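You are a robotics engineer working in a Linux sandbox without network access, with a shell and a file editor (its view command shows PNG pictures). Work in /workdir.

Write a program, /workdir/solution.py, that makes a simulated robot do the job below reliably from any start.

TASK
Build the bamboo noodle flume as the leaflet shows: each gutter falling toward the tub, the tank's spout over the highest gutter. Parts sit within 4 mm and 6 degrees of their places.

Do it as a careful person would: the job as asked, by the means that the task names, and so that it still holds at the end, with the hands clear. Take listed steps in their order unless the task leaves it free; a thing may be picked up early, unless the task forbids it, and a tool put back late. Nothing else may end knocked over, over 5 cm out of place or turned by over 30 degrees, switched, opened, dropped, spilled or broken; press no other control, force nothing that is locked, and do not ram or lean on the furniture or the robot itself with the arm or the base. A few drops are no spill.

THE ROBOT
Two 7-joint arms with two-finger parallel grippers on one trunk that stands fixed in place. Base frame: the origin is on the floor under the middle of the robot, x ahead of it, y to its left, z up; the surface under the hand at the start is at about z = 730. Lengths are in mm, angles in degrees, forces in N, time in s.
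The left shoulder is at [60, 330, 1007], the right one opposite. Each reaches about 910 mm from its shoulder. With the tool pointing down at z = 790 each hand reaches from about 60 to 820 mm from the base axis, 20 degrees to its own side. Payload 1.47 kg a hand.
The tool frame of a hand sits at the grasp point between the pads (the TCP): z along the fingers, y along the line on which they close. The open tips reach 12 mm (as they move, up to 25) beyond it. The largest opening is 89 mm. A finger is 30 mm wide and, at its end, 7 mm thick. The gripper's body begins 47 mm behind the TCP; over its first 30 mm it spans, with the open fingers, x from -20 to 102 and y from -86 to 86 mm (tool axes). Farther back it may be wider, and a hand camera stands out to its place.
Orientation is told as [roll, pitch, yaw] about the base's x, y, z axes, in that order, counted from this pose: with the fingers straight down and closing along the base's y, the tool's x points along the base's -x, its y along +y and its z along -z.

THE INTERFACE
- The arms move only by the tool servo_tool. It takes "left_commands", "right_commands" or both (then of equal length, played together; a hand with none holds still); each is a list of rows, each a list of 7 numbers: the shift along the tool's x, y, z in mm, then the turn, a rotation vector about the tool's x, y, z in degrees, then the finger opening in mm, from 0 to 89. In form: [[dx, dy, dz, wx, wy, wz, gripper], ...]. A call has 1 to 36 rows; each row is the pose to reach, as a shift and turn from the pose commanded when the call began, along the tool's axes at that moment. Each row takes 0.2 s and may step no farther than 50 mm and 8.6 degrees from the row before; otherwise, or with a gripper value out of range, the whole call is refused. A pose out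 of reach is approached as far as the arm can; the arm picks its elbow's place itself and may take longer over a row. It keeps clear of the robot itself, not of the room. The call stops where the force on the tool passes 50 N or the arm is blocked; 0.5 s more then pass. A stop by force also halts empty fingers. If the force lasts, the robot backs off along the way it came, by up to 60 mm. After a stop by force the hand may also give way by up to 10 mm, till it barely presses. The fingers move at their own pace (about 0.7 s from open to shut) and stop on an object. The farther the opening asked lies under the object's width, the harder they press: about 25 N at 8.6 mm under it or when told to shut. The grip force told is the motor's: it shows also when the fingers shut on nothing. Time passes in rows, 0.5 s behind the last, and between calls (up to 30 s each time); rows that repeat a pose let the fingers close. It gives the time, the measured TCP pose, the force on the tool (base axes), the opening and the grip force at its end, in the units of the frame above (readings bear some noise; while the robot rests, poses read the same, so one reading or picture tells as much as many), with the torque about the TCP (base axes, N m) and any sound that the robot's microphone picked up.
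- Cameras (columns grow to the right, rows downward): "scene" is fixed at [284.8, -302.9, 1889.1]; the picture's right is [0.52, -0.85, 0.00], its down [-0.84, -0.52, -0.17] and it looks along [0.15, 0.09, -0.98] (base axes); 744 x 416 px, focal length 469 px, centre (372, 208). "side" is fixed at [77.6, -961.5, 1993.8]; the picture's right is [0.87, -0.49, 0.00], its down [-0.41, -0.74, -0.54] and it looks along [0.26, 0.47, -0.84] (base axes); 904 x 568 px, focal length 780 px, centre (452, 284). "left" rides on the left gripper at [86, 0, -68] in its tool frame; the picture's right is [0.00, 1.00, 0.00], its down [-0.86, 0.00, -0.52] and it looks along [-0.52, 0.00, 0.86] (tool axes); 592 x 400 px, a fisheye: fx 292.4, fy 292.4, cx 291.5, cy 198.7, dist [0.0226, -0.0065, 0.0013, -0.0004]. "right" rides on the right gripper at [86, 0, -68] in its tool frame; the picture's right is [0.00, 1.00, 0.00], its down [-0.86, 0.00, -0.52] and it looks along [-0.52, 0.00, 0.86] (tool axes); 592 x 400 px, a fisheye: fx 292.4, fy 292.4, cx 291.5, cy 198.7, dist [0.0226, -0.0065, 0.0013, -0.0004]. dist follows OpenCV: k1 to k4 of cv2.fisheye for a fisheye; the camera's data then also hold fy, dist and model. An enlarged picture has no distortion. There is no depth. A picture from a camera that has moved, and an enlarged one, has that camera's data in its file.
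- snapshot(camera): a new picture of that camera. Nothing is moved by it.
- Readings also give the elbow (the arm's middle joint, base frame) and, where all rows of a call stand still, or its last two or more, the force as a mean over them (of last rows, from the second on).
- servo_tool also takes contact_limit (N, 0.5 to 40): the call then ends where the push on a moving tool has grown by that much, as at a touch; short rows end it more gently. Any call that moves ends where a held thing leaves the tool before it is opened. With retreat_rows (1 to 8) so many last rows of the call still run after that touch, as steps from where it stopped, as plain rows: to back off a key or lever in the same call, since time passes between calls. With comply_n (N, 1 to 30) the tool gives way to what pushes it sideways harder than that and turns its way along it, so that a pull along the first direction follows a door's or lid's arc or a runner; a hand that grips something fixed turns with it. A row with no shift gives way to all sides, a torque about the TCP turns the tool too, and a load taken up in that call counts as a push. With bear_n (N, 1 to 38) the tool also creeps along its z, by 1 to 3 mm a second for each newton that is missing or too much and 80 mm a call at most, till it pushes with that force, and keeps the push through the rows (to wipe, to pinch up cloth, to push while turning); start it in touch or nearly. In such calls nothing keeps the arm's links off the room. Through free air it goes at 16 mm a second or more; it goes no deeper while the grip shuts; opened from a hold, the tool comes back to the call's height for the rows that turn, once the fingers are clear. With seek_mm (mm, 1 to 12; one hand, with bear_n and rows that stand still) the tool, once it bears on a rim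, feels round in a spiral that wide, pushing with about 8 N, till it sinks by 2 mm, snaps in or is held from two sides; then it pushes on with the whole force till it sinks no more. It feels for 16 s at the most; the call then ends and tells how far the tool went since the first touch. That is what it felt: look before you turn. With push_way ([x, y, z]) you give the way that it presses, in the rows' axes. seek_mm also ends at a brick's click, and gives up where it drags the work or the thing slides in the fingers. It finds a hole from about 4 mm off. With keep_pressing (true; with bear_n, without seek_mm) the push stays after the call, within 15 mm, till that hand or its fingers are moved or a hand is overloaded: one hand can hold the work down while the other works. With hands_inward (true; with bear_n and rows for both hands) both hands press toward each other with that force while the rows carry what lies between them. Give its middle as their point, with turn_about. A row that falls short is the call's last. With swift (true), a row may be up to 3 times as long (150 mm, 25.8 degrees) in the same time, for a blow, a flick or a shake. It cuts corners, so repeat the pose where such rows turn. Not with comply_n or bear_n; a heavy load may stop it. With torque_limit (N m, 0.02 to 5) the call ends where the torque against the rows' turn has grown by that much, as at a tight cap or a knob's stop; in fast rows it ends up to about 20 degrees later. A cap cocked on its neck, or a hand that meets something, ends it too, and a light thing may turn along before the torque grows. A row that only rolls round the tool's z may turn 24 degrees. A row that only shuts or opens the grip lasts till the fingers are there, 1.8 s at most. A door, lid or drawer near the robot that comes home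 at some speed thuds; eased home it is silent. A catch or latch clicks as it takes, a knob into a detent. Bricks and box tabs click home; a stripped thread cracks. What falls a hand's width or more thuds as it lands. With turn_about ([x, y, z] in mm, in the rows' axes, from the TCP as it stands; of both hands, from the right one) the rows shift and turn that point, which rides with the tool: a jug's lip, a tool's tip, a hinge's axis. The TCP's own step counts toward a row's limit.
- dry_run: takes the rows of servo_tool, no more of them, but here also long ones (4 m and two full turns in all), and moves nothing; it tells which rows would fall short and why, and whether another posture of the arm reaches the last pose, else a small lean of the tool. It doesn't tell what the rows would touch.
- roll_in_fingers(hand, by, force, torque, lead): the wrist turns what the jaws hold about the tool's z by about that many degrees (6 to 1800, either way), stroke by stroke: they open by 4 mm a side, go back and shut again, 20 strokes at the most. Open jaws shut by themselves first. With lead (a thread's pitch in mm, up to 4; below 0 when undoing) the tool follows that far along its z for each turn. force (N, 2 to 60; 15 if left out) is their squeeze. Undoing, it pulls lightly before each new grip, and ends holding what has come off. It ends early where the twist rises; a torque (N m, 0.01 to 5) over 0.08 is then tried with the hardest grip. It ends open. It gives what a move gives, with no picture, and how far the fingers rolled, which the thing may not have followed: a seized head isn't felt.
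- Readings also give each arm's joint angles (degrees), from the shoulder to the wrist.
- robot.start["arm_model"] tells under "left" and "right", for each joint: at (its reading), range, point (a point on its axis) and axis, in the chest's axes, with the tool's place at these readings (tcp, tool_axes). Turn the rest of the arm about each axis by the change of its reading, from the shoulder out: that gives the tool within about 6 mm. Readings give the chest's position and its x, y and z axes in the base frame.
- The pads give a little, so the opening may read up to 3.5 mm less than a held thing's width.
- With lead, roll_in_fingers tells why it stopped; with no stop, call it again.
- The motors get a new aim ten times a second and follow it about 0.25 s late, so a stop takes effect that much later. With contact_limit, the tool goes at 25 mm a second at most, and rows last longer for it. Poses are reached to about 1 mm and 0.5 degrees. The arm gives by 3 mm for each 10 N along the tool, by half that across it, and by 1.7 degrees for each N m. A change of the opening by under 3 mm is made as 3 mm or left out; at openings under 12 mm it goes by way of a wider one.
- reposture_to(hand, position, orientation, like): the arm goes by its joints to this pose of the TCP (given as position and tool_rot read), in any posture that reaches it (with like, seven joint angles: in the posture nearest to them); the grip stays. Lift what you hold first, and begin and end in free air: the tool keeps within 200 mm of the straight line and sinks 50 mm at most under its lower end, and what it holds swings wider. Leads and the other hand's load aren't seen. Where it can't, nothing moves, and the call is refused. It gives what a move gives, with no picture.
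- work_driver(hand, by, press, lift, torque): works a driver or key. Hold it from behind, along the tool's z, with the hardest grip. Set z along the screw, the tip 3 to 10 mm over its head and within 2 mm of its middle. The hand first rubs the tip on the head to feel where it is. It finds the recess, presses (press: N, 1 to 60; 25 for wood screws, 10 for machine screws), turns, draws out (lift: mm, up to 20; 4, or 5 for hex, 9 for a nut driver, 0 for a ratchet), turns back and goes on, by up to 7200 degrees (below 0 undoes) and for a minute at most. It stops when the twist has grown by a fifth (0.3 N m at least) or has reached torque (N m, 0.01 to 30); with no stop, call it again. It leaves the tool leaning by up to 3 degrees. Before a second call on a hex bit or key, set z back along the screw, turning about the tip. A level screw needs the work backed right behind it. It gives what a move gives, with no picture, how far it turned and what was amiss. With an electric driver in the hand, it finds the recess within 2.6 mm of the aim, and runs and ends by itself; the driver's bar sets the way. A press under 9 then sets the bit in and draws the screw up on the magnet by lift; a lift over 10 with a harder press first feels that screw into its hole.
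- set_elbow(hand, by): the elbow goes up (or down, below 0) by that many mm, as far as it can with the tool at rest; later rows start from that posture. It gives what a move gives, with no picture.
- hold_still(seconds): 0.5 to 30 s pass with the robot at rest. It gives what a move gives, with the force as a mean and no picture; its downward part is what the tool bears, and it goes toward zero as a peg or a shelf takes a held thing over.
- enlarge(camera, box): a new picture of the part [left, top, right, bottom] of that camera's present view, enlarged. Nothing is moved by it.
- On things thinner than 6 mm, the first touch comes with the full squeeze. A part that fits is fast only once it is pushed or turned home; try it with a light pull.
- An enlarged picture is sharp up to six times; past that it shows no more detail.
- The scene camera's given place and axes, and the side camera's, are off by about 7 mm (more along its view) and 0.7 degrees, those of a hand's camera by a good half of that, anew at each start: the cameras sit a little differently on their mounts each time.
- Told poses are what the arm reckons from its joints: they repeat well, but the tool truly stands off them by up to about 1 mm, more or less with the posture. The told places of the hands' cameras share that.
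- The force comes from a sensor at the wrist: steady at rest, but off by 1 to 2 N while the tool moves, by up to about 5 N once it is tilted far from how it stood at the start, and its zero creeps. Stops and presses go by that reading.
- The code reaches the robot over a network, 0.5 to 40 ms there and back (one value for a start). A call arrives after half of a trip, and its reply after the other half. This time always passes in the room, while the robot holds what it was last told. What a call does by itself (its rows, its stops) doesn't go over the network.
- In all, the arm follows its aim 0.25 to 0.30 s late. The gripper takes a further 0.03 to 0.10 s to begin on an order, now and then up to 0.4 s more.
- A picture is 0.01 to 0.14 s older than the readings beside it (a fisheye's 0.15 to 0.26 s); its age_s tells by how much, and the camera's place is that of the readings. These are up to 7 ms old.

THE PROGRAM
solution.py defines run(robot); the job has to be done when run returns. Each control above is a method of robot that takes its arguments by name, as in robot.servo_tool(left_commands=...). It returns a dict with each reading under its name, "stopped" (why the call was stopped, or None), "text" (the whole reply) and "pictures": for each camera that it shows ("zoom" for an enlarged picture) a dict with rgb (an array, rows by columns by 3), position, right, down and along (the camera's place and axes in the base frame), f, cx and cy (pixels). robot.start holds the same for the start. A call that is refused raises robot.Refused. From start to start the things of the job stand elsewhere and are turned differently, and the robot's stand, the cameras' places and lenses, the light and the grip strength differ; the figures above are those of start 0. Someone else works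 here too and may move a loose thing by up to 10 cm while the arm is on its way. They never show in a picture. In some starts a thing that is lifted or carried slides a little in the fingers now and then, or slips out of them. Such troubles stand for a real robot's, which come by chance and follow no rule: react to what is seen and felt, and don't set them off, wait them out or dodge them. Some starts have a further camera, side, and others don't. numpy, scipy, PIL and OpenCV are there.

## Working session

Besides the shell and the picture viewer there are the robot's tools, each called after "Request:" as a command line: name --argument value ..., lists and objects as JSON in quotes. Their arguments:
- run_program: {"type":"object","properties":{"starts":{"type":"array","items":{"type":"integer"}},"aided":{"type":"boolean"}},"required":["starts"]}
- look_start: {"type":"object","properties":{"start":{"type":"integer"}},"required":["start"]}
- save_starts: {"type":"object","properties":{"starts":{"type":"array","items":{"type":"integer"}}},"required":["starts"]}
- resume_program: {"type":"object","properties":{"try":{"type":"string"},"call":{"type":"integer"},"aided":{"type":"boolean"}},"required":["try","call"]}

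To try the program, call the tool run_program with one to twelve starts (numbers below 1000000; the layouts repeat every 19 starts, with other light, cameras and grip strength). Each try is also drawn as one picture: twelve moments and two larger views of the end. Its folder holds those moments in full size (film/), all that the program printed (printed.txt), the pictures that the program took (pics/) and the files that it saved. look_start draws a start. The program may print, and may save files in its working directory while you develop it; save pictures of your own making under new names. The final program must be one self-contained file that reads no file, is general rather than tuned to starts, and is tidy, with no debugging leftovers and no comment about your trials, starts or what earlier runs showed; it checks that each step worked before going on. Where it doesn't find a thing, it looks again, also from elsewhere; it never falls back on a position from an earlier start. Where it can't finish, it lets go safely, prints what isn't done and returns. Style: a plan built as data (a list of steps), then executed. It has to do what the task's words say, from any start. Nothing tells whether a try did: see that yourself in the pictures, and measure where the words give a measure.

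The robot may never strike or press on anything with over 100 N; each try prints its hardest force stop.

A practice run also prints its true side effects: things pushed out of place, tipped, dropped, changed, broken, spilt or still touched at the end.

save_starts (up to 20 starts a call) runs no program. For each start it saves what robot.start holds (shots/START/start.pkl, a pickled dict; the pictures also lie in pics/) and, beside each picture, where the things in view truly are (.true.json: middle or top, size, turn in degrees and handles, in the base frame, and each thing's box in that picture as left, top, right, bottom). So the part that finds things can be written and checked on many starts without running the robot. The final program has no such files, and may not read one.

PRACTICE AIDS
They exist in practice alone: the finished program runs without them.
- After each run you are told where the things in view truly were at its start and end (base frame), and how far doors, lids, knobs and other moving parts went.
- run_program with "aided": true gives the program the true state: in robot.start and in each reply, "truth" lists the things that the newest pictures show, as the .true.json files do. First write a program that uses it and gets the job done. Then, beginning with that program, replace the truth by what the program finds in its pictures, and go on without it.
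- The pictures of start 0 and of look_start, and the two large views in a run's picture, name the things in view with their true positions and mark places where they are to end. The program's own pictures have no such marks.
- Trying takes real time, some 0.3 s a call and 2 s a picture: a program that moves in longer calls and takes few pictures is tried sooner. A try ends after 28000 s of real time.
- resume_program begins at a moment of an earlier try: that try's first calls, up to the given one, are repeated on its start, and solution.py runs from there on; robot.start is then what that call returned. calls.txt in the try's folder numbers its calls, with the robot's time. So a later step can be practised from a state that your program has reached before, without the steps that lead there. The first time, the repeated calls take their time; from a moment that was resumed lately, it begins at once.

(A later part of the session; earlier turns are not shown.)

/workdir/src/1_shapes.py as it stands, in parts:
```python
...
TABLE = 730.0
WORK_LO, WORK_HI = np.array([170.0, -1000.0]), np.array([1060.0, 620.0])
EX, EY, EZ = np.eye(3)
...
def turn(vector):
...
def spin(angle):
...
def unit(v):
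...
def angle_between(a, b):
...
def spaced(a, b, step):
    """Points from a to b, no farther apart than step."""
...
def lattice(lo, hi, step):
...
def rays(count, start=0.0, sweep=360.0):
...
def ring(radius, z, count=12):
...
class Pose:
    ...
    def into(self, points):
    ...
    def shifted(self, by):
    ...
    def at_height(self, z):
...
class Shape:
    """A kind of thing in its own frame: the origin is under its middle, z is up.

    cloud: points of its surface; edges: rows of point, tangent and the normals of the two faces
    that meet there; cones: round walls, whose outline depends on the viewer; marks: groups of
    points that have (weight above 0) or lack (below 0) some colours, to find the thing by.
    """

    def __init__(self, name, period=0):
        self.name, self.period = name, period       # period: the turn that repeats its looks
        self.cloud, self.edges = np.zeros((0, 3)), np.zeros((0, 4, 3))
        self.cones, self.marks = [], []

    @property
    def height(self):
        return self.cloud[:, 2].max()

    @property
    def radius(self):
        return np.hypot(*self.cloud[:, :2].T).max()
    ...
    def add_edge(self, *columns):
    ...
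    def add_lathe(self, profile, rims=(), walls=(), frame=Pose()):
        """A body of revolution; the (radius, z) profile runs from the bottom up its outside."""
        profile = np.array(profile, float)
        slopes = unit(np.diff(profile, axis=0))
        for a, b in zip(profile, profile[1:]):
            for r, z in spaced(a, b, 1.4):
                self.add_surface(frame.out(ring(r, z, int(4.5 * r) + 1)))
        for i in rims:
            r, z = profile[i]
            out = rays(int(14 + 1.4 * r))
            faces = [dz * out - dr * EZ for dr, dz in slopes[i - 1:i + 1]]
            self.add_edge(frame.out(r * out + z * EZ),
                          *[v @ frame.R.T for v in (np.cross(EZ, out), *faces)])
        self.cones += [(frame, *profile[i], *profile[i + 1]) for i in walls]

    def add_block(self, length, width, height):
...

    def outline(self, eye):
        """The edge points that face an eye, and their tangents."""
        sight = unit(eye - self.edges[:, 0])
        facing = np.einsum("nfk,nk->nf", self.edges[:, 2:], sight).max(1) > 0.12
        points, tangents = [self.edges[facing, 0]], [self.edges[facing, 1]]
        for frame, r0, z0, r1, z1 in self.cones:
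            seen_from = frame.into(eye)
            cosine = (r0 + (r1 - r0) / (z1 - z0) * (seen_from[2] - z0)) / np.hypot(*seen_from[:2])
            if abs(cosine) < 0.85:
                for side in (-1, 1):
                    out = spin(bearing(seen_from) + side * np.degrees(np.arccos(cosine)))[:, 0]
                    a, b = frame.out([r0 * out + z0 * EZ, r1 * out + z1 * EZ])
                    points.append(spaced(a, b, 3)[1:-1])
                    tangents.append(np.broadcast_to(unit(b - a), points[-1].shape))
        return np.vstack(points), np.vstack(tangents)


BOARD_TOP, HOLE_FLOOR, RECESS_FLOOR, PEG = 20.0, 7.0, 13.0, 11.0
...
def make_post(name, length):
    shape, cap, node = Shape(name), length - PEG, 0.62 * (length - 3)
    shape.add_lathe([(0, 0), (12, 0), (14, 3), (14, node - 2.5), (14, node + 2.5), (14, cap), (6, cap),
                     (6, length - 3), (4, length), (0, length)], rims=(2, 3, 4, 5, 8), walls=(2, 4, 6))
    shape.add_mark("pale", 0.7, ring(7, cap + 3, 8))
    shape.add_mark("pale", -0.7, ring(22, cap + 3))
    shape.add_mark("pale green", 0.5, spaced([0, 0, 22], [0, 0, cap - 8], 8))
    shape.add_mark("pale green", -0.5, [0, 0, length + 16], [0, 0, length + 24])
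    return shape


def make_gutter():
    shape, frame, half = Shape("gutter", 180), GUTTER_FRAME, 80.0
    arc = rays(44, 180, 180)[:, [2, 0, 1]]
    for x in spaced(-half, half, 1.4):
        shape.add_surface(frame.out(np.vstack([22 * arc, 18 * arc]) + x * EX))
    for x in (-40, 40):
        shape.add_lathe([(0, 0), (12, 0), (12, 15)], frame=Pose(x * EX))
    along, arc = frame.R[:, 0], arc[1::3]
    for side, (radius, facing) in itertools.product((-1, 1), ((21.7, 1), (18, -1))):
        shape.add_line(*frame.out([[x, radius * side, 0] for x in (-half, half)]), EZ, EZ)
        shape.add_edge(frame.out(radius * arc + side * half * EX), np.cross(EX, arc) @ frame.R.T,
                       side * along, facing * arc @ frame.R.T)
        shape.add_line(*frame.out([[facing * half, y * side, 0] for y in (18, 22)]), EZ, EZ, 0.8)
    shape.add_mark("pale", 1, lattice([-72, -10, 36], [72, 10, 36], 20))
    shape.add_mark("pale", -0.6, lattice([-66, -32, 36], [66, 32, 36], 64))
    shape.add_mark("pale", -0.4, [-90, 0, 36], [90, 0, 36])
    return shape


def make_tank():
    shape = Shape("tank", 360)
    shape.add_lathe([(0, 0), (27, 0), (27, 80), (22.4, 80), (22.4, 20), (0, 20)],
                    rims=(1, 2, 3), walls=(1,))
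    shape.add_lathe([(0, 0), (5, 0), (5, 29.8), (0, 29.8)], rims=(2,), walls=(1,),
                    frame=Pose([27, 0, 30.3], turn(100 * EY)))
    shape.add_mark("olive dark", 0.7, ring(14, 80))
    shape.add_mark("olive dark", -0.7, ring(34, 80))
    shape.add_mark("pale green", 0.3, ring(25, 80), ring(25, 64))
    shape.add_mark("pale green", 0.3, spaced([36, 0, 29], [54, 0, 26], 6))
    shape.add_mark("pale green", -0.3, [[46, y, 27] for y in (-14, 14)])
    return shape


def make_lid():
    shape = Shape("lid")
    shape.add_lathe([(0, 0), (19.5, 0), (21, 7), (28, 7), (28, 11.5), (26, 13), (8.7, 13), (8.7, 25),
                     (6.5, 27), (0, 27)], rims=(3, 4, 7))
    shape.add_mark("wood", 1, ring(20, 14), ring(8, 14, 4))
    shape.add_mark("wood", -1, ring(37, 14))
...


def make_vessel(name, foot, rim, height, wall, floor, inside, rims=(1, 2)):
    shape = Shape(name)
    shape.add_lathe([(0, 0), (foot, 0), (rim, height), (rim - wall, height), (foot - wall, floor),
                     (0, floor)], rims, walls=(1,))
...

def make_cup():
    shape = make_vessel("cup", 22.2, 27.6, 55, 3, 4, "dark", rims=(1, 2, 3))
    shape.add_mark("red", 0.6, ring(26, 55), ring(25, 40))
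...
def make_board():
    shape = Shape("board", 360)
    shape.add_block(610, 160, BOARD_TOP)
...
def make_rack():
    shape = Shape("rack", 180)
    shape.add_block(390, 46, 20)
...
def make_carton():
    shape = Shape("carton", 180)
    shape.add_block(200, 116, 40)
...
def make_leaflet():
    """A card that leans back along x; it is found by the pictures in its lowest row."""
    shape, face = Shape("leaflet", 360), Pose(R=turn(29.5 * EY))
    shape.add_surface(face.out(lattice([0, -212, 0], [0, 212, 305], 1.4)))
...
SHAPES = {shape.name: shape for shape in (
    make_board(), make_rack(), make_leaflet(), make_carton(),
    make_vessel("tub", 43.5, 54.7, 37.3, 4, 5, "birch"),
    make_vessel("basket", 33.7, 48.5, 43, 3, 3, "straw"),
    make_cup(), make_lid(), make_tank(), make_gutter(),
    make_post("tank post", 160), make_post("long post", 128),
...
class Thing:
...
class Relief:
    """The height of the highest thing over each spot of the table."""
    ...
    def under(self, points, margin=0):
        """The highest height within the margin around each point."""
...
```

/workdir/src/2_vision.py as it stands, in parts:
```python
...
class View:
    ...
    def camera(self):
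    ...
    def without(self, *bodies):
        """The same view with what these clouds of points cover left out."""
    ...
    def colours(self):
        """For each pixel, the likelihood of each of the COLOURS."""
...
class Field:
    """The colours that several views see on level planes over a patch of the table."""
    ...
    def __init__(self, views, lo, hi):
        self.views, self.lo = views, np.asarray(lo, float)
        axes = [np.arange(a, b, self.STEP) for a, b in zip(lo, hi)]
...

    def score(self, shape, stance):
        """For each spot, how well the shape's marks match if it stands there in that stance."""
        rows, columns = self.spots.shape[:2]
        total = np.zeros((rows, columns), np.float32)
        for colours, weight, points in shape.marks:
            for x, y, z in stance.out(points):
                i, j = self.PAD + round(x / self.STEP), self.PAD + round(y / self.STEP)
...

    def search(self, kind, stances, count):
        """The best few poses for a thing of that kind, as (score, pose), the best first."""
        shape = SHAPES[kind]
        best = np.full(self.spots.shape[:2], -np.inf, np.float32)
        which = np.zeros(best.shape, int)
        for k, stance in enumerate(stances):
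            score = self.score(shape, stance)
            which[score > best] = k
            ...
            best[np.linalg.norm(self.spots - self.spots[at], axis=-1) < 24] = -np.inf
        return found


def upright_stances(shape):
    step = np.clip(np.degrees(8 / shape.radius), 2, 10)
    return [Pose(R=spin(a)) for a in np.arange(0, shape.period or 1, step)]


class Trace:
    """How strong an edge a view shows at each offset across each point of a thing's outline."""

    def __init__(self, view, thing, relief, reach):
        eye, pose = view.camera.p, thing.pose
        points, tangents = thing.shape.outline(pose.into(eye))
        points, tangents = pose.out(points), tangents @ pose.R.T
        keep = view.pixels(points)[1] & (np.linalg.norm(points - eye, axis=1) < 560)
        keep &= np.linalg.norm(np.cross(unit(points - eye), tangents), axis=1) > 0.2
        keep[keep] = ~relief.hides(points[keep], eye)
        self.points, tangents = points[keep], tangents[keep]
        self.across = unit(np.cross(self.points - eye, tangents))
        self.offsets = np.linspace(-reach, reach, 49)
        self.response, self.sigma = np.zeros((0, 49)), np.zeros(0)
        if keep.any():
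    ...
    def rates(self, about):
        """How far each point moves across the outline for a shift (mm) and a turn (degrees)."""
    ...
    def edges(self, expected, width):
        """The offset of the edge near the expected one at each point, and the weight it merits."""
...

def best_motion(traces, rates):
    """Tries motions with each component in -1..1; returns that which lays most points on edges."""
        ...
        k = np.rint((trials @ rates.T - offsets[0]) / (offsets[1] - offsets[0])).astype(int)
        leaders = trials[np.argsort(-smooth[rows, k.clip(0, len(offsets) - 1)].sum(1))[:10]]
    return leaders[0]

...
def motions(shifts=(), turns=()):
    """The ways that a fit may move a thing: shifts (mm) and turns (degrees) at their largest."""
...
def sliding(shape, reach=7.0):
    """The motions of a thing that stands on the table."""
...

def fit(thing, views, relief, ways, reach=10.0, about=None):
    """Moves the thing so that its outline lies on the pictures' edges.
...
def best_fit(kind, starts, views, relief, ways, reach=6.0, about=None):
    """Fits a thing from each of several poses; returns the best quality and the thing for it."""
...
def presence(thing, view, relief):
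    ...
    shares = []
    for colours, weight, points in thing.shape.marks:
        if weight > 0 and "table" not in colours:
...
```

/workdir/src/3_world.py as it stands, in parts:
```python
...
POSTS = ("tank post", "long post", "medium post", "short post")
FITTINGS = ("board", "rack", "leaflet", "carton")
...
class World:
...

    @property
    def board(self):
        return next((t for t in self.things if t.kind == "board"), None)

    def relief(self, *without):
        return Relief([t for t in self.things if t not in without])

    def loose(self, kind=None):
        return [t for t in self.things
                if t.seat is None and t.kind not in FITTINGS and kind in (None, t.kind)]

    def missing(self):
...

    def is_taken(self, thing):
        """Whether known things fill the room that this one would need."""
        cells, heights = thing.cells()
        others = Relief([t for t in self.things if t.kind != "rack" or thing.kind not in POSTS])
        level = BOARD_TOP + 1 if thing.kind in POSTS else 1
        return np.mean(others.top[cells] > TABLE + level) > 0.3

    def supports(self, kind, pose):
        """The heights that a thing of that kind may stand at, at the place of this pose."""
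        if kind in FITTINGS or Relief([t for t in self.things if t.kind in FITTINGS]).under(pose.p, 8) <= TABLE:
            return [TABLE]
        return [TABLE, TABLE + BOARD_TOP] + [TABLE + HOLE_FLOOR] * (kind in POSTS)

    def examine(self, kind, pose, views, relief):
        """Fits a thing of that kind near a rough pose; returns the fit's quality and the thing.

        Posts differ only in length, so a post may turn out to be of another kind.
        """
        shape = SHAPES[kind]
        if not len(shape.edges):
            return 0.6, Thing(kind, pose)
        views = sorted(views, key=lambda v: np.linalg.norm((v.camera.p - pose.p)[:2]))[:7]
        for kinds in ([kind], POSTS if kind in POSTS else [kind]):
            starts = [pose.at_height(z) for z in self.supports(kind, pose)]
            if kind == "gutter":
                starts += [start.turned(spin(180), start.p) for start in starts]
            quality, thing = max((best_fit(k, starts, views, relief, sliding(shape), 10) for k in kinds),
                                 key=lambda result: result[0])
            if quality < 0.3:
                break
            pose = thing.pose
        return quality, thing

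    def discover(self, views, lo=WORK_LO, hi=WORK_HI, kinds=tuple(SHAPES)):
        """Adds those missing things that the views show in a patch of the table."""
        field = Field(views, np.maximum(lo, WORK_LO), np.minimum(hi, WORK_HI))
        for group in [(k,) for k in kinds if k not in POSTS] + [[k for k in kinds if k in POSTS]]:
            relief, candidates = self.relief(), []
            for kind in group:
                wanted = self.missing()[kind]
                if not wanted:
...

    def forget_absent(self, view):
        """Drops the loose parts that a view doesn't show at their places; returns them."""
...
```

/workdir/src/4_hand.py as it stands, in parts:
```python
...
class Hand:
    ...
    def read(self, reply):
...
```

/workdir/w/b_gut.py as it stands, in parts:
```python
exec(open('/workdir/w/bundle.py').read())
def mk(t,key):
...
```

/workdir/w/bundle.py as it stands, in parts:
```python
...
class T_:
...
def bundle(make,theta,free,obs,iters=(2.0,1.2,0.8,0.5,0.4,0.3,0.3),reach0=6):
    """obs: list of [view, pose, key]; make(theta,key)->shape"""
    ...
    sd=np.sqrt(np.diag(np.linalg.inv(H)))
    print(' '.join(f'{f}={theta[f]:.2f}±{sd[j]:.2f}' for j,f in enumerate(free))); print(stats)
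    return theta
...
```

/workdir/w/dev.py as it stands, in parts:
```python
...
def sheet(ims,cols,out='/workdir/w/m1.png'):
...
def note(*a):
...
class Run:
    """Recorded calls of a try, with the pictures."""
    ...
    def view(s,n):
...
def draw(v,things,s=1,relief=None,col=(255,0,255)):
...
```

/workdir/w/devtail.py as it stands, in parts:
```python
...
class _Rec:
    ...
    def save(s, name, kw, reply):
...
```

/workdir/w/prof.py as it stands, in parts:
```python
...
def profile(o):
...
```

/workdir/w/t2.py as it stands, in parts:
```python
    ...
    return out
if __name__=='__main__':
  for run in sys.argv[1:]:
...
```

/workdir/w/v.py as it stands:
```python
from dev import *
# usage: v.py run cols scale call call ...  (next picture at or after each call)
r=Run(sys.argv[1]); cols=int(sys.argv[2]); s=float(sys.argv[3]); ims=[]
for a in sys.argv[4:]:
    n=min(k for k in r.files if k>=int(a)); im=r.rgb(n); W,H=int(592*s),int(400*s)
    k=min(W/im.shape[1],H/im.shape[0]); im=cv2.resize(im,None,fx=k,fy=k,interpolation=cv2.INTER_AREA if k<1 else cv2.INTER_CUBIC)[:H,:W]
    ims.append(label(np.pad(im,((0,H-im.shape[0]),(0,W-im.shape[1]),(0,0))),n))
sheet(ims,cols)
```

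View /workdir/w/m1.png

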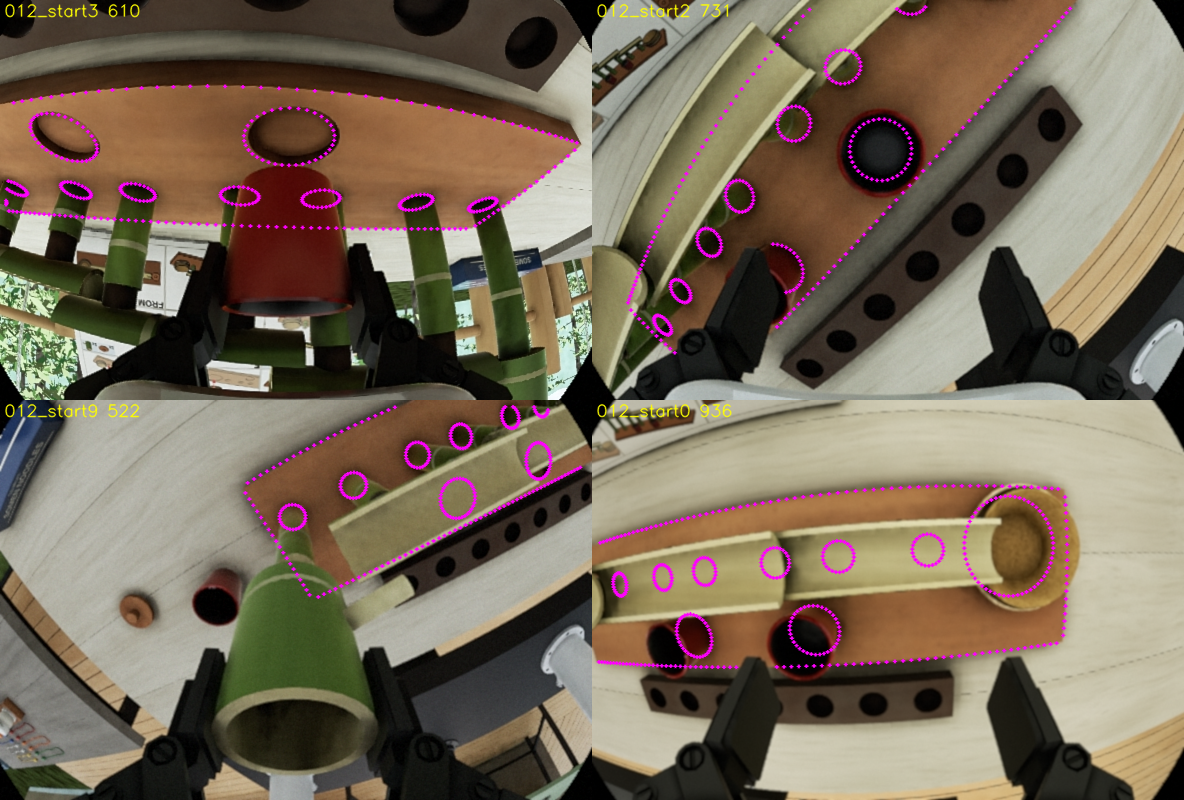

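```bash
cd /workdir && python3 - <<'E'
import re,glob,numpy as np,collections
D=collections.defaultdict(list); G=collections.defaultdict(list); V=collections.defaultdict(list)
for f in glob.glob('runs/012*/log.txt'):
    kind=None
    for l in open(f):
        m=re.search(r'confirm <([a-z ]+) \[\S+ \S+ (\S+)\].*> (\S+) ',l)
        if m and float(m[3])>.7:
            kind=m[1]; z=float(m[2]); D[kind].append(((z-730) if z<734 else z-737 if z<744 else z-750,float(m[3])))
        m=re.search(r' gap (\S+)',l)
        if m: G[kind].append(float(m[1]))
        m=re.search(r'verify (\D+?) ?\d? (\d\.\d\d) \[(.*?)\] \[(.*?)\]',l)
        if m: V[m[1].split()[-1]].append([float(m[2]),*map(float,m[3].split()),*map(float,m[4].split())])
np.set_printoptions(precision=2,suppress=True,linewidth=200)
for k,v in D.items(): v=np.array(v); print(k,len(v),'z',v[:,0].mean().round(2),v[:,0].std().round(2),'q',v[:,1].min(),'gaps',sorted(set(np.round(G[k]).tolist())))
for k,v in V.items(): v=np.array(v); print(k,len(v),'min q',v[:,0].min(),'mean',v[:,1:].mean(0),'sd',v[:,1:].std(0),'max',np.abs(v[:,1:]).max(0))
E
cat > w/b2.py <<'E'
exec(open('/workdir/w/bundle.py').read())
RUNS=[Run(f'012_start{s}') for s in (0,2,3,9,12,15)]
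def confirms(kind):
    out=[]
    for r in RUNS:
        for l in r.log:
            m=re.search(rf'^ *(\d+) confirm <{kind} \[([^\]]*)\] y([-\d.]+).*> (\S+) ',l)
            if m and float(m[4])>.7: out.append([r.view(int(m[1])),Pose(np.array(m[2].split(),float),spin(float(m[3]))),'t'])
    return out
def bundle_flat(make,theta,free,obs,iters=(1.2,0.8,0.5,0.4,0.3,0.3)):
    """poses are upright and drawn to z=730"""
    theta=dict(theta)
    for width in iters:
        nf=len(free); N=nf+3*len(obs); H=np.zeros((N,N)); g=np.zeros(N); stats=[]
        sh=[make(theta)]+[make({**theta,f:theta[f]+1e-4}) for f in free]
        for i,(v,pose,key) in enumerate(obs):
            t=T_(sh[0],pose); tr=Trace(v,t,Relief([]),3.0)
            eye=pose.into(v.camera.p); P0=pose.out(sh[0].outline(eye)[0])
            idx=[np.argmin(np.linalg.norm(P0-p,axis=1)) for p in tr.points]; J=np.zeros((len(idx),N))
            for j in range(nf):
                P1=pose.out(sh[j+1].outline(eye)[0])
                if len(P1)==len(P0): J[:,j]=((P1-P0)[idx]*tr.across).sum(1)/1e-4
            J[:,nf+3*i:nf+3*i+3]=tr.rates(t.middle)[:,:3]
            off,w=tr.edges(0.0,width); w=w/(1+(off/(0.6*width))**2)/tr.sigma**2
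            H+=J.T*w@J; g+=J.T@(w*off); stats.append(round(float(np.mean(np.abs(off)<0.3)),2))
            k=nf+3*i+2; H[k,k]+=30; g[k]+=30*(730-pose.p[2])
        H+=np.diag([0.5]*nf+[0.3]*(N-nf)); x=np.linalg.solve(H,g)
        for j,f in enumerate(free): theta[f]+=x[j]
        for i,o in enumerate(obs): o[1]=o[1].shifted(x[nf+3*i:nf+3*i+3])
    print(' '.join(f'{f}={theta[f]:.2f}' for f in free),'z',np.mean([o[1].p[2] for o in obs]).round(2),np.std([o[1].p[2] for o in obs]).round(2),'fit',np.mean(stats).round(2))
    return theta
def vessel(t):
    s=Shape('c'); s.add_lathe([(0,0),(t['rf'],0),(t['R'],t['H']),(t['ri'],t['H']),(t['rb'],t['fl']),(0,t['fl'])],rims=(1,2,3),walls=(1,)); return s
if __name__=='__main__':
  I=[]
  for kind,th in (('cup',dict(rf=22.2,R=27.6,H=55,ri=24.6,rb=19,fl=4)),('tub',dict(rf=43.5,R=54.7,H=37.3,ri=50.7,rb=39.5,fl=5)),('basket',dict(rf=33.7,R=48.5,H=43,ri=45.5,rb=30.7,fl=3))):
    o=confirms(kind); th=bundle_flat(vessel,th,['rf','R','H','ri'],o)
    I+=[cv2.resize(draw(v,[T_(vessel(th),p)]),(470,470),interpolation=cv2.INTER_AREA) for v,p,k in (o[1],o[4],o[7])]
  sheet(I,3)
E
OMP_NUM_THREADS=1 python3 w/b2.py
```

```text
tub 13 z -0.14 0.24 q 0.91 gaps [7.0, 8.0]
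basket 12 z 0.71 0.37 q 0.98 gaps [6.0]
tank post 12 z 0.5 0.36 q 0.92 gaps [28.0]
long post 26 z 0.48 0.35 q 0.93 gaps [28.0]
medium post 24 z 0.37 0.36 q 0.93 gaps [28.0]
short post 25 z 0.33 0.5 q 0.91 gaps [27.0, 28.0]
gutter 34 z -0.03 0.26 q 0.98 gaps [43.0, 44.0]
tank 14 z 0.44 0.27 q 0.86 gaps [52.0, 54.0]
lid 15 z -0.45 0.47 q 0.95 gaps [17.0]
cup 26 z 1.51 1.87 q 0.99 gaps [7.0, 8.0, 9.0, 54.0, 55.0]
tub 6 min q 0.94 mean [-0.03  0.08 -0.27 -0.05  0.15  0.  ] sd [0.34 0.37 0.24 0.1  0.13 0.  ] max [0.6 0.6 0.6 0.2 0.4 0. ]
basket 19 min q 0.91 mean [-0.52  0.09  2.42 -0.49 -0.77 -0.01] sd [1.19 0.84 2.06 1.02 1.76 0.02] max [2.5 1.6 8.1 2.6 4.8 0.1]
post 46 min q 0.93 mean [ 0.01 -0.03  0.4   0.05  0.06  0.  ] sd [0.35 0.44 0.25 0.11 0.11 0.  ] max [1.  1.2 1.1 0.3 0.3 0. ]
gutter 42 min q 0.97 mean [ 0.2   0.08  0.14 -0.04 -0.05  0.02] sd [0.41 0.49 0.24 0.19 0.12 0.23] max [1.  1.2 0.6 0.6 0.3 0.7]
tank 6 min q 0.89 mean [ 0.27 -0.12  0.52  0.07 -0.5  -0.05] sd [0.96 0.29 0.39 0.07 1.21 0.34] max [2.3 0.5 1.1 0.2 3.2 0.5]
lid 15 min q 0.87 mean [-0.23  0.39 -0.72 -0.13  0.05  0.  ] sd [0.25 0.65 0.49 0.39 0.22 0.  ] max [0.6 2.3 1.7 0.8 0.5 0. ]
cup 33 min q 0.89 mean [ 0.02 -0.52  2.25  0.02  0.07  0.  ] sd [1.04 1.   0.65 0.18 0.24 0.  ] max [4.3 2.6 3.  0.5 1.  0. ]
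rf=22.58 R=27.99 H=55.00 ri=24.94 z 730.01 0.33 fit 0.96
rf=45.12 R=55.04 H=36.13 ri=50.19 z 730.02 0.16 fit 0.84
rf=35.25 R=49.10 H=41.71 ri=46.22 z 730.06 0.37 fit 0.9
```

View /workdir/w/m1.png

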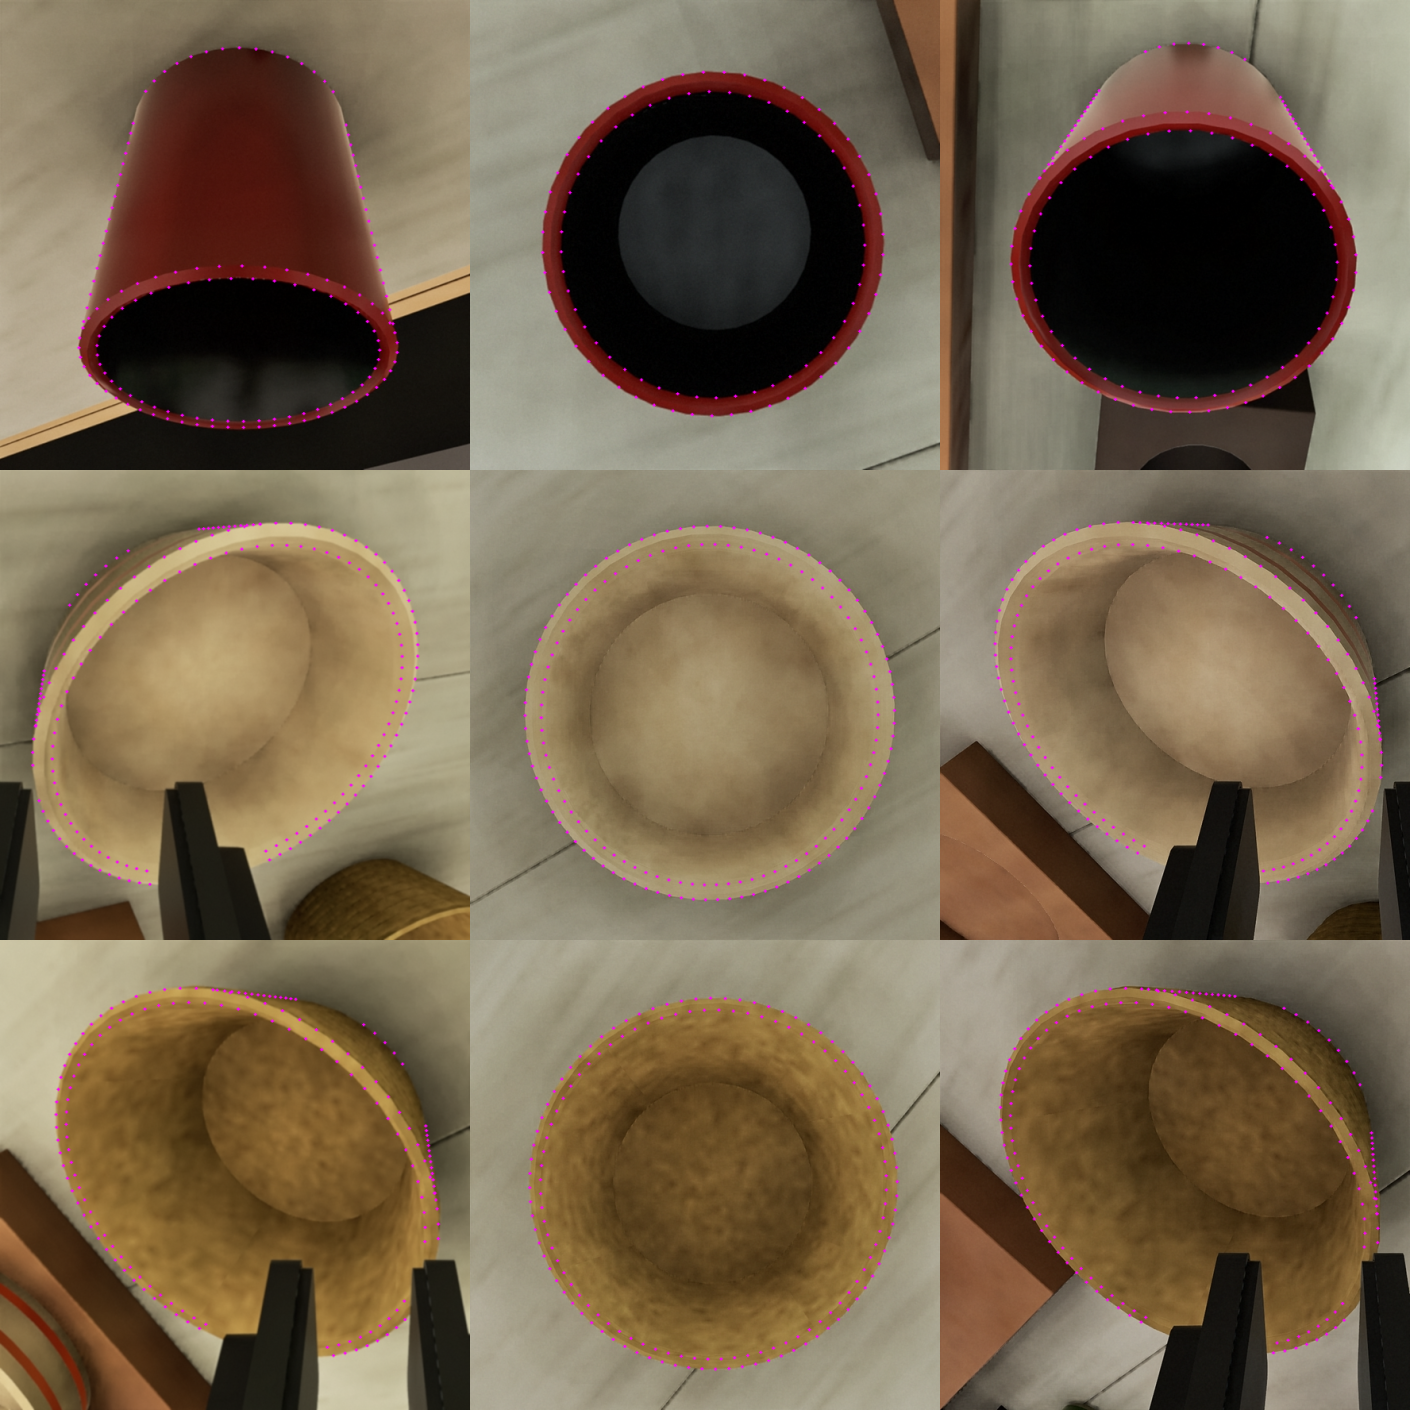

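```bash
cd /workdir && python3 w/v.py 012_start15 4 0.6 559 567 593 598 && cp w/m1.png w/m2.png && python3 w/v.py 012_start2 4 0.6 234 291 380 443 && python3 -c "
from PIL import Image; import numpy as np
Image.fromarray(np.vstack([np.array(Image.open(f'/workdir/w/m{i}.png')) for i in (2,1)])).save('/workdir/w/m1.png')"; python3 - <<'E'
import sys; sys.path.insert(0,'/workdir/w')
from dev import *
r=Run('012_start15')
for n in (565,566,567): 
    x=r.R[n]; print(n,x[0],x[2]['right_position'],x[2]['right_tool_rot'],x[2]['right_contact_force'],x[2]['stopped'], x[1].get('box'))
E
```

```text
565 servo_tool [587.8, -233.0, 808.6] [-4.6, 10.5, 173.2] [0.4, -0.2, 0.9] stopped in row 10 (right hand): the force on the tool changed by as much as was asked; the commanded pose now lies on the row's line, as far along as the tool got None
566 hold_still [587.7, -233.0, 808.6] [-4.5, 10.5, 173.3] [0.5, 0.0, 0.1] None NoneTraceback (most recent call last):
  File "<stdin>", line 5, in <module>
KeyError: 'right_position'
```

View /workdir/w/m1.png

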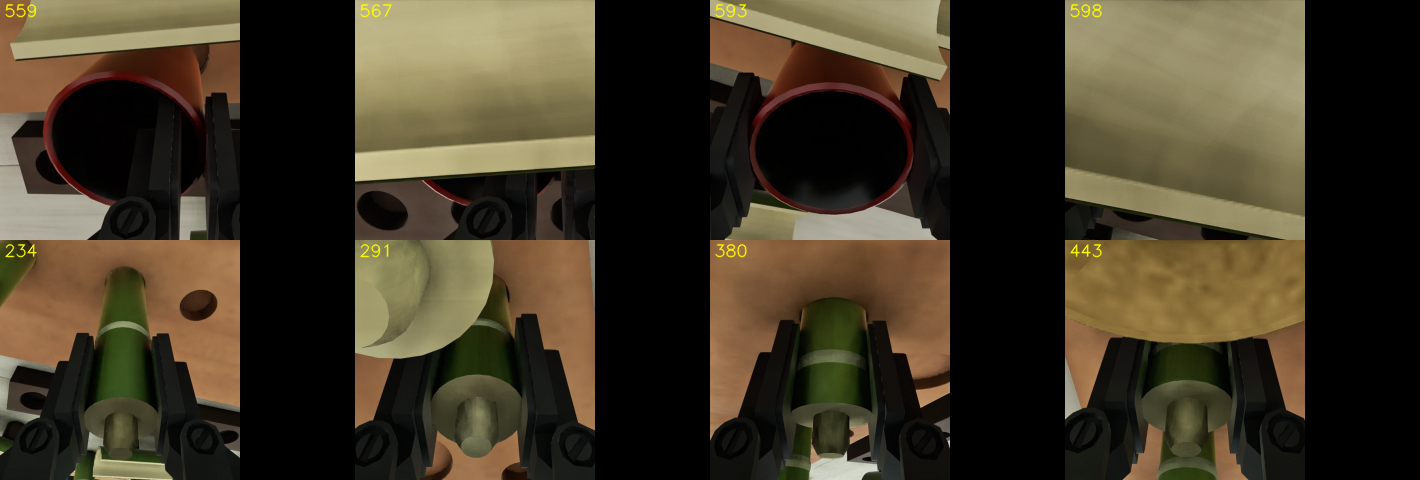

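```bash
cd /workdir && cp -r src w/src_v2 && python3 - <<'E'
def edit(path, pairs):
    s=open(path).read()
    for a,b in pairs:
        assert s.count(a)==1,(path,a,s.count(a))
        s=s.replace(a,b)
    open(path,'w').write(s)

edit('src/1_shapes.py',[
('''    that meet there; cones: round walls, whose outline depends on the viewer; marks: groups of
    points that have (weight above 0) or lack (below 0) some colours, to find the thing by.
    """

    def __init__(self, name, period=0):
        self.name, self.period = name, period       # period: the turn that repeats its looks
''','''    that meet there; cones: round walls, whose outline depends on the viewer; marks: groups of
    points that have (weight above 0) or lack (below 0) some colours, to find the thing by when it
    stands upright; period: the turn that repeats its looks, 0 if it is round.
    """

    def __init__(self, name, colours, period=0):
        self.name, self.colours, self.period = name, tuple(colours.split()), period
'''),
('''        self.cones += [(frame, *profile[i], *profile[i + 1]) for i in walls]
''','''        self.cones += [(frame, *profile[i], *profile[i + 1], 0 * EX) for i in walls]
'''),
('''    def outline(self, eye):
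''','''    def marks_when_turned(self, R):
        """Marks for any attitude: its colours within its outline from above, and none around."""
        points = self.cloud @ R.T
        corner = points[:, :2].min(0) - 15
        top = np.full((70, 70), -999, np.float32)
        np.maximum.at(top, tuple(np.rint((points[:, :2] - corner) / 3).astype(int).T), points[:, 2])
        narrow, wide, wider = (op(top, np.ones((k, k), np.uint8))
                               for op, k in ((cv2.erode, 3), (cv2.dilate, 3), (cv2.dilate, 5)))
        marks = []
        for weight, where, z in ((1, narrow > -999, top), (-1, (wide == -999) & (wider > -999), wider)):
            spots = np.c_[corner + 3 * np.argwhere(where), z[where]]
            marks.append((self.colours, weight, np.random.default_rng(0).permutation(spots)[:32] @ R))
        return marks

    def outline(self, eye):
'''),
('''        for frame, r0, z0, r1, z1 in self.cones:
''','''        for frame, r0, z0, r1, z1, open_side in self.cones:
'''),
('''                    a, b = frame.out([r0 * out + z0 * EZ, r1 * out + z1 * EZ])
                    points.append(spaced(a, b, 3)[1:-1])
                    tangents.append(np.broadcast_to(unit(b - a), points[-1].shape))
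''','''                    if out @ open_side <= 0:
                        a, b = frame.out([r0 * out + z0 * EZ, r1 * out + z1 * EZ])
                        points.append(spaced(a, b, 3)[1:-1])
                        tangents.append(np.broadcast_to(unit(b - a), points[-1].shape))
'''),
('Shape(name), length - PEG','Shape(name, "green pale"), length - PEG'),
('Shape("gutter", 180)','Shape("gutter", "green pale olive", 180)'),
('''        shape.add_lathe([(0, 0), (12, 0), (12, 15)], frame=Pose(x * EX))
''','''        shape.add_lathe([(0, 0), (12, 0), (12, 15)], frame=Pose(x * EX))
        shape.add_edge(ring(12, 0, 20) + x * EX, np.cross(EZ, rays(20)), -EZ, -EZ)
    shape.cones.append((frame * Pose(R=turn(90 * EY)), 21.7, -half, 21.7, half, -EX))
'''),
('Shape("tank", 360)','Shape("tank", "green pale olive", 360)'),
('Shape("lid")','Shape("lid", "wood")'),
('''def make_vessel(name, foot, rim, height, wall, floor, inside, rims=(1, 2)):
    shape = Shape(name)
''','''def make_vessel(name, colours, foot, rim, height, wall, floor, rims=(1, 2)):
    shape, inside = Shape(name, colours), colours.split()[0]
'''),
('make_vessel("cup", 22.2, 27.6, 55, 3, 4, "dark", rims=(1, 2, 3))','make_vessel("cup", "dark red", 22.5, 28, 55, 3, 4, rims=(1, 2, 3))'),
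('Shape("board", 360)','Shape("board", "wood", 360)'),
('Shape("rack", 180)','Shape("rack", "dark", 180)'),
('Shape("carton", 180)','Shape("carton", "blue", 180)'),
('Shape("leaflet", 360)','Shape("leaflet", "table", 360)'),
('make_vessel("tub", 43.5, 54.7, 37.3, 4, 5, "birch")','make_vessel("tub", "birch", 43.5, 55, 36.3, 4.5, 5)'),
('make_vessel("basket", 33.7, 48.5, 43, 3, 3, "straw")','make_vessel("basket", "straw", 35, 49, 41.8, 3, 3)'),
('''    @property
    def hull(self):
''','''    @property
    def tilt(self):
        return angle_between(self.pose.R[:, 2], EZ)

    @property
    def marks(self):
        return self.shape.marks if self.tilt < 15 else self.shape.marks_when_turned(self.pose.R)

    @property
    def hull(self):
'''),
])

edit('src/2_vision.py',[
('''    def score(self, shape, stance):
        """For each spot, how well the shape's marks match if it stands there in that stance."""
''','''    def score(self, marks, stance):
        """For each spot, how well a thing's marks match if it is there in that stance."""
'''),
('in shape.marks:\n            for x, y, z in stance.out(points):','in marks:\n            for x, y, z in stance.out(points).tolist():'),
('''    def search(self, kind, stances, count):
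        """The best few poses for a thing of that kind, as (score, pose), the best first."""
        shape = SHAPES[kind]
''','''    def search(self, marks, stances, count):
        """The best few poses for a thing with these marks, as (score, pose), the best first."""
'''),
('score = self.score(shape, stance)','score = self.score(marks, stance)'),
('''        return found


def upright_stances(shape):
    step = np.clip(np.degrees(8 / shape.radius), 2, 10)
    return [Pose(R=spin(a)) for a in np.arange(0, shape.period or 1, step)]
''','''        return found

    def search_upright(self, shape, count):
        step = np.clip(np.degrees(8 / shape.radius), 2, 10)
        return self.search(shape.marks, [Pose(R=spin(a)) for a in np.arange(0, shape.period or 1, step)], count)

    def search_fallen(self, shape, levels, count):
        """The same for a part in any attitude, with its lowest point at one of the levels."""
        if shape.name == "gutter":
            attitudes = [turn(pitch * EY) @ turn(roll * EX)
                         for pitch in (-18, 0, 18) for roll in range(0, 360, 36)]
        else:
            attitudes = [turn(tilt * EY) @ spin(angle) for tilt in range(0, 181, 15)
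                         for angle in range(30, shape.period or 31, 60)]
        found = []
        for R in attitudes:
            middle = R[:, 2] * shape.height / 2
            rest = Pose([*-middle[:2], -(shape.cloud @ R[2]).min()], R)
            stances = [Pose(level * EZ, spin(a)) * rest for level in levels for a in range(0, 360, 9)]
            found += self.search(shape.marks_when_turned(R), stances, 2)
        return sorted(found, key=lambda result: -result[0])[:count]
'''),
('''        leaders = trials[np.argsort(-smooth[rows, k.clip(0, len(offsets) - 1)].sum(1))[:10]]
''','''        merit = smooth[rows, k.clip(0, len(offsets) - 1)].sum(1) - PENALTY * (trials ** 2).sum(1)
        leaders = trials[np.argsort(-merit)[:10]]
'''),
('def best_motion(','PENALTY = 1.5\n\n\ndef best_motion('),
('''def fit(thing, views''','''def tumbling(shape, R, reach=7.0):
    """The motions of a thing in the attitude R that rests on who knows what."""
    arms = shape.cloud - shape.height / 2 * EZ
    turns = [R[:, k] * min(20.0, np.degrees(reach / np.linalg.norm(np.delete(arms, k, 1), axis=1).max()))
             for k in range(3 if shape.period else 2)]
    return motions(reach * np.diag([1, 1, 1.5]), turns)


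def fit(thing, views'''),
('in thing.shape.marks:','in thing.marks:'),
])

s=open('src/3_world.py').read()
old=s[s.index('    def is_taken('):s.index('    def forget_absent(')]
new='''    def is_taken(self, thing):
        """Whether known things fill the room that this one would need."""
        cells, heights = thing.cells()
        tops = self.relief().top[cells]
        if thing.tilt > 15:
            return np.mean(np.abs(tops - heights) < 8) > 0.4
        return np.mean(tops > thing.pose.p[2] + BOARD_TOP - HOLE_FLOOR + 3) > 0.3

    def supports(self, kind, pose):
        """The heights that a thing of that kind may stand at, at the place of this pose."""
        fittings = Relief([t for t in self.things if t.kind in FITTINGS])
        if kind in FITTINGS or fittings.under(pose.p, 8) <= TABLE:
            return [TABLE]
        return [TABLE, TABLE + BOARD_TOP, TABLE + (HOLE_FLOOR if kind in POSTS else RECESS_FLOOR)]

    def examine(self, kind, pose, fallen, views, relief):
        """Fits a thing of that kind near a rough pose; returns the fit's quality and the thing.

        Posts differ only in length, so an upright one may turn out to be of another kind.
        """
        shape = SHAPES[kind]
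        if not len(shape.edges):
            return 0.6, Thing(kind, pose)
        views = sorted(views, key=lambda v: np.linalg.norm((v.camera.p - pose.p)[:2]))[:7]
        for kinds in ([kind], POSTS if kind in POSTS and not fallen else [kind]):
            if fallen:
                starts, ways = [pose], tumbling(shape, pose.R, 8)
            else:
                starts, ways = [pose.at_height(z) for z in self.supports(kind, pose)], sliding(shape)
            if kind == "gutter":
                starts += [start * Pose(R=spin(180)) for start in starts]
            quality, thing = max((best_fit(k, starts, views, relief, ways, 10) for k in kinds),
                                 key=lambda result: result[0])
            if quality < (0.2 if fallen else 0.3):
                break
            pose = thing.pose
        return quality, thing

    def guesses(self, kind, field, fallen_too):
        """Rough (score, pose, whether fallen) for the missing things of a kind, by their colours."""
        shape, spare = SHAPES[kind], 5 if kind in POSTS else 0 if kind in FITTINGS else 2
        found = [(*result, False) for result in field.search_upright(shape, self.missing()[kind] + spare)]
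        if fallen_too and kind not in FITTINGS:
            alike = [t.hull for t in self.things
                     if t.kind not in FITTINGS and set(t.shape.colours) & set(shape.colours)]
            rest = Field([view.without(*alike) for view in field.views], field.lo, field.hi)
            built = max([t.hull[:, 2].max() - TABLE for t in self.things if t.seat], default=0)
            levels = [0, BOARD_TOP, *np.arange(45, built, 30)]
            found += [(*result, True) for result in rest.search_fallen(shape, levels, 16)]
            if shape.colours == self.board.shape.colours:
                spots = self.board.pose.out(lattice([-290, -65, 0], [290, 65, 0], 16))
                found += [(0.6, Pose(p), False) for p in spots if (field.lo < p[:2]).all() and (p[:2] < field.hi).all()]
        return [guess for guess in found if guess[0] > 0.4]

    def discover(self, views, lo=WORK_LO, hi=WORK_HI, kinds=tuple(SHAPES), fallen_too=False):
        """Adds those missing things that the views show in a patch of the table."""
        field = Field(views, np.maximum(lo, WORK_LO), np.minimum(hi, WORK_HI))
        for group in [(k,) for k in kinds if k not in POSTS] + [[k for k in kinds if k in POSTS]]:
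            relief, candidates = self.relief(), []
            for kind in self.missing().keys() & set(group):
                for score, pose, fallen in self.guesses(kind, field, fallen_too):
                    quality, thing = self.examine(kind, pose, fallen, views, relief)
                    if fallen_too and score * quality > 0.25: note("  guess", score, quality, fallen, thing)  # DEV
                    if score * quality > (0.2 if kind in FITTINGS else 0.38):
                        candidates.append((quality + 0.3 * score - 0.1 * fallen, thing))
            for merit, thing in sorted(candidates, key=lambda candidate: -candidate[0]):
                if self.missing()[thing.kind] and (thing.kind in FITTINGS or not self.is_taken(thing)):
                    self.things.append(thing)
                    note("found", thing, merit)  # DEV
                    if thing.kind not in FITTINGS and not fallen_too:
                        self.footholds.append(thing.pose.p[:2])

'''
s=s.replace(old,new); open('src/3_world.py','w').write(s)
edit('src/2_vision.py',[('self.views, self.lo = views, np.asarray(lo, float)','self.views, self.lo, self.hi = views, lo, hi')])
E
grep -n "upright_stances\|\.search(" -r src w/*.py | cut -c1-120
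```

```text
src/2_vision.py:154:        return self.search(shape.marks, [Pose(R=spin(a)) for a in np.arange(0, shape.period or 1, st
src/2_vision.py:169:            found += self.search(shape.marks_when_turned(R), stances, 2)
w/b2.py:7:            m=re.search(rf'^ *(\d+) confirm <{kind} \[([^\]]*)\] y([-\d.]+).*> (\S+) ',l)
w/b_gut.py:17:    l=[l for l in r.log if ' confirm <gutter' in l and int(l.split()[0])<=n][-1]; m=re.search(r'\[([^\]]*)
w/b_rest.py:4:    l=[l for l in r.log if f' confirm <{kind} [' in l and int(l.split()[0])<=n][-1]; m=re.search(r'\[([^\]
w/odd.py:16:        elif k=='plan': show=float(re.search(r'(left|right) ([\d.]+)',l).group(2))>6
w/odd.py:20:        if len(sys.argv)>2 and re.search(sys.argv[2],l): show=False
w/t2.py:16:    r=F.search('board',upright_stances(SHAPES['board']),2)
w/t2.py:23:        r=F.search(k,upright_stances(SHAPES[k]),4 if k=='gutter' or 'post' in k else 3 if k=='cup' else 2)
w/t5.py:10:        r=F.search(k,upright_stances(SHAPES[k]),5 if 'post' in k else 4 if k=='gutter' else 3 if k=='cup' els
```

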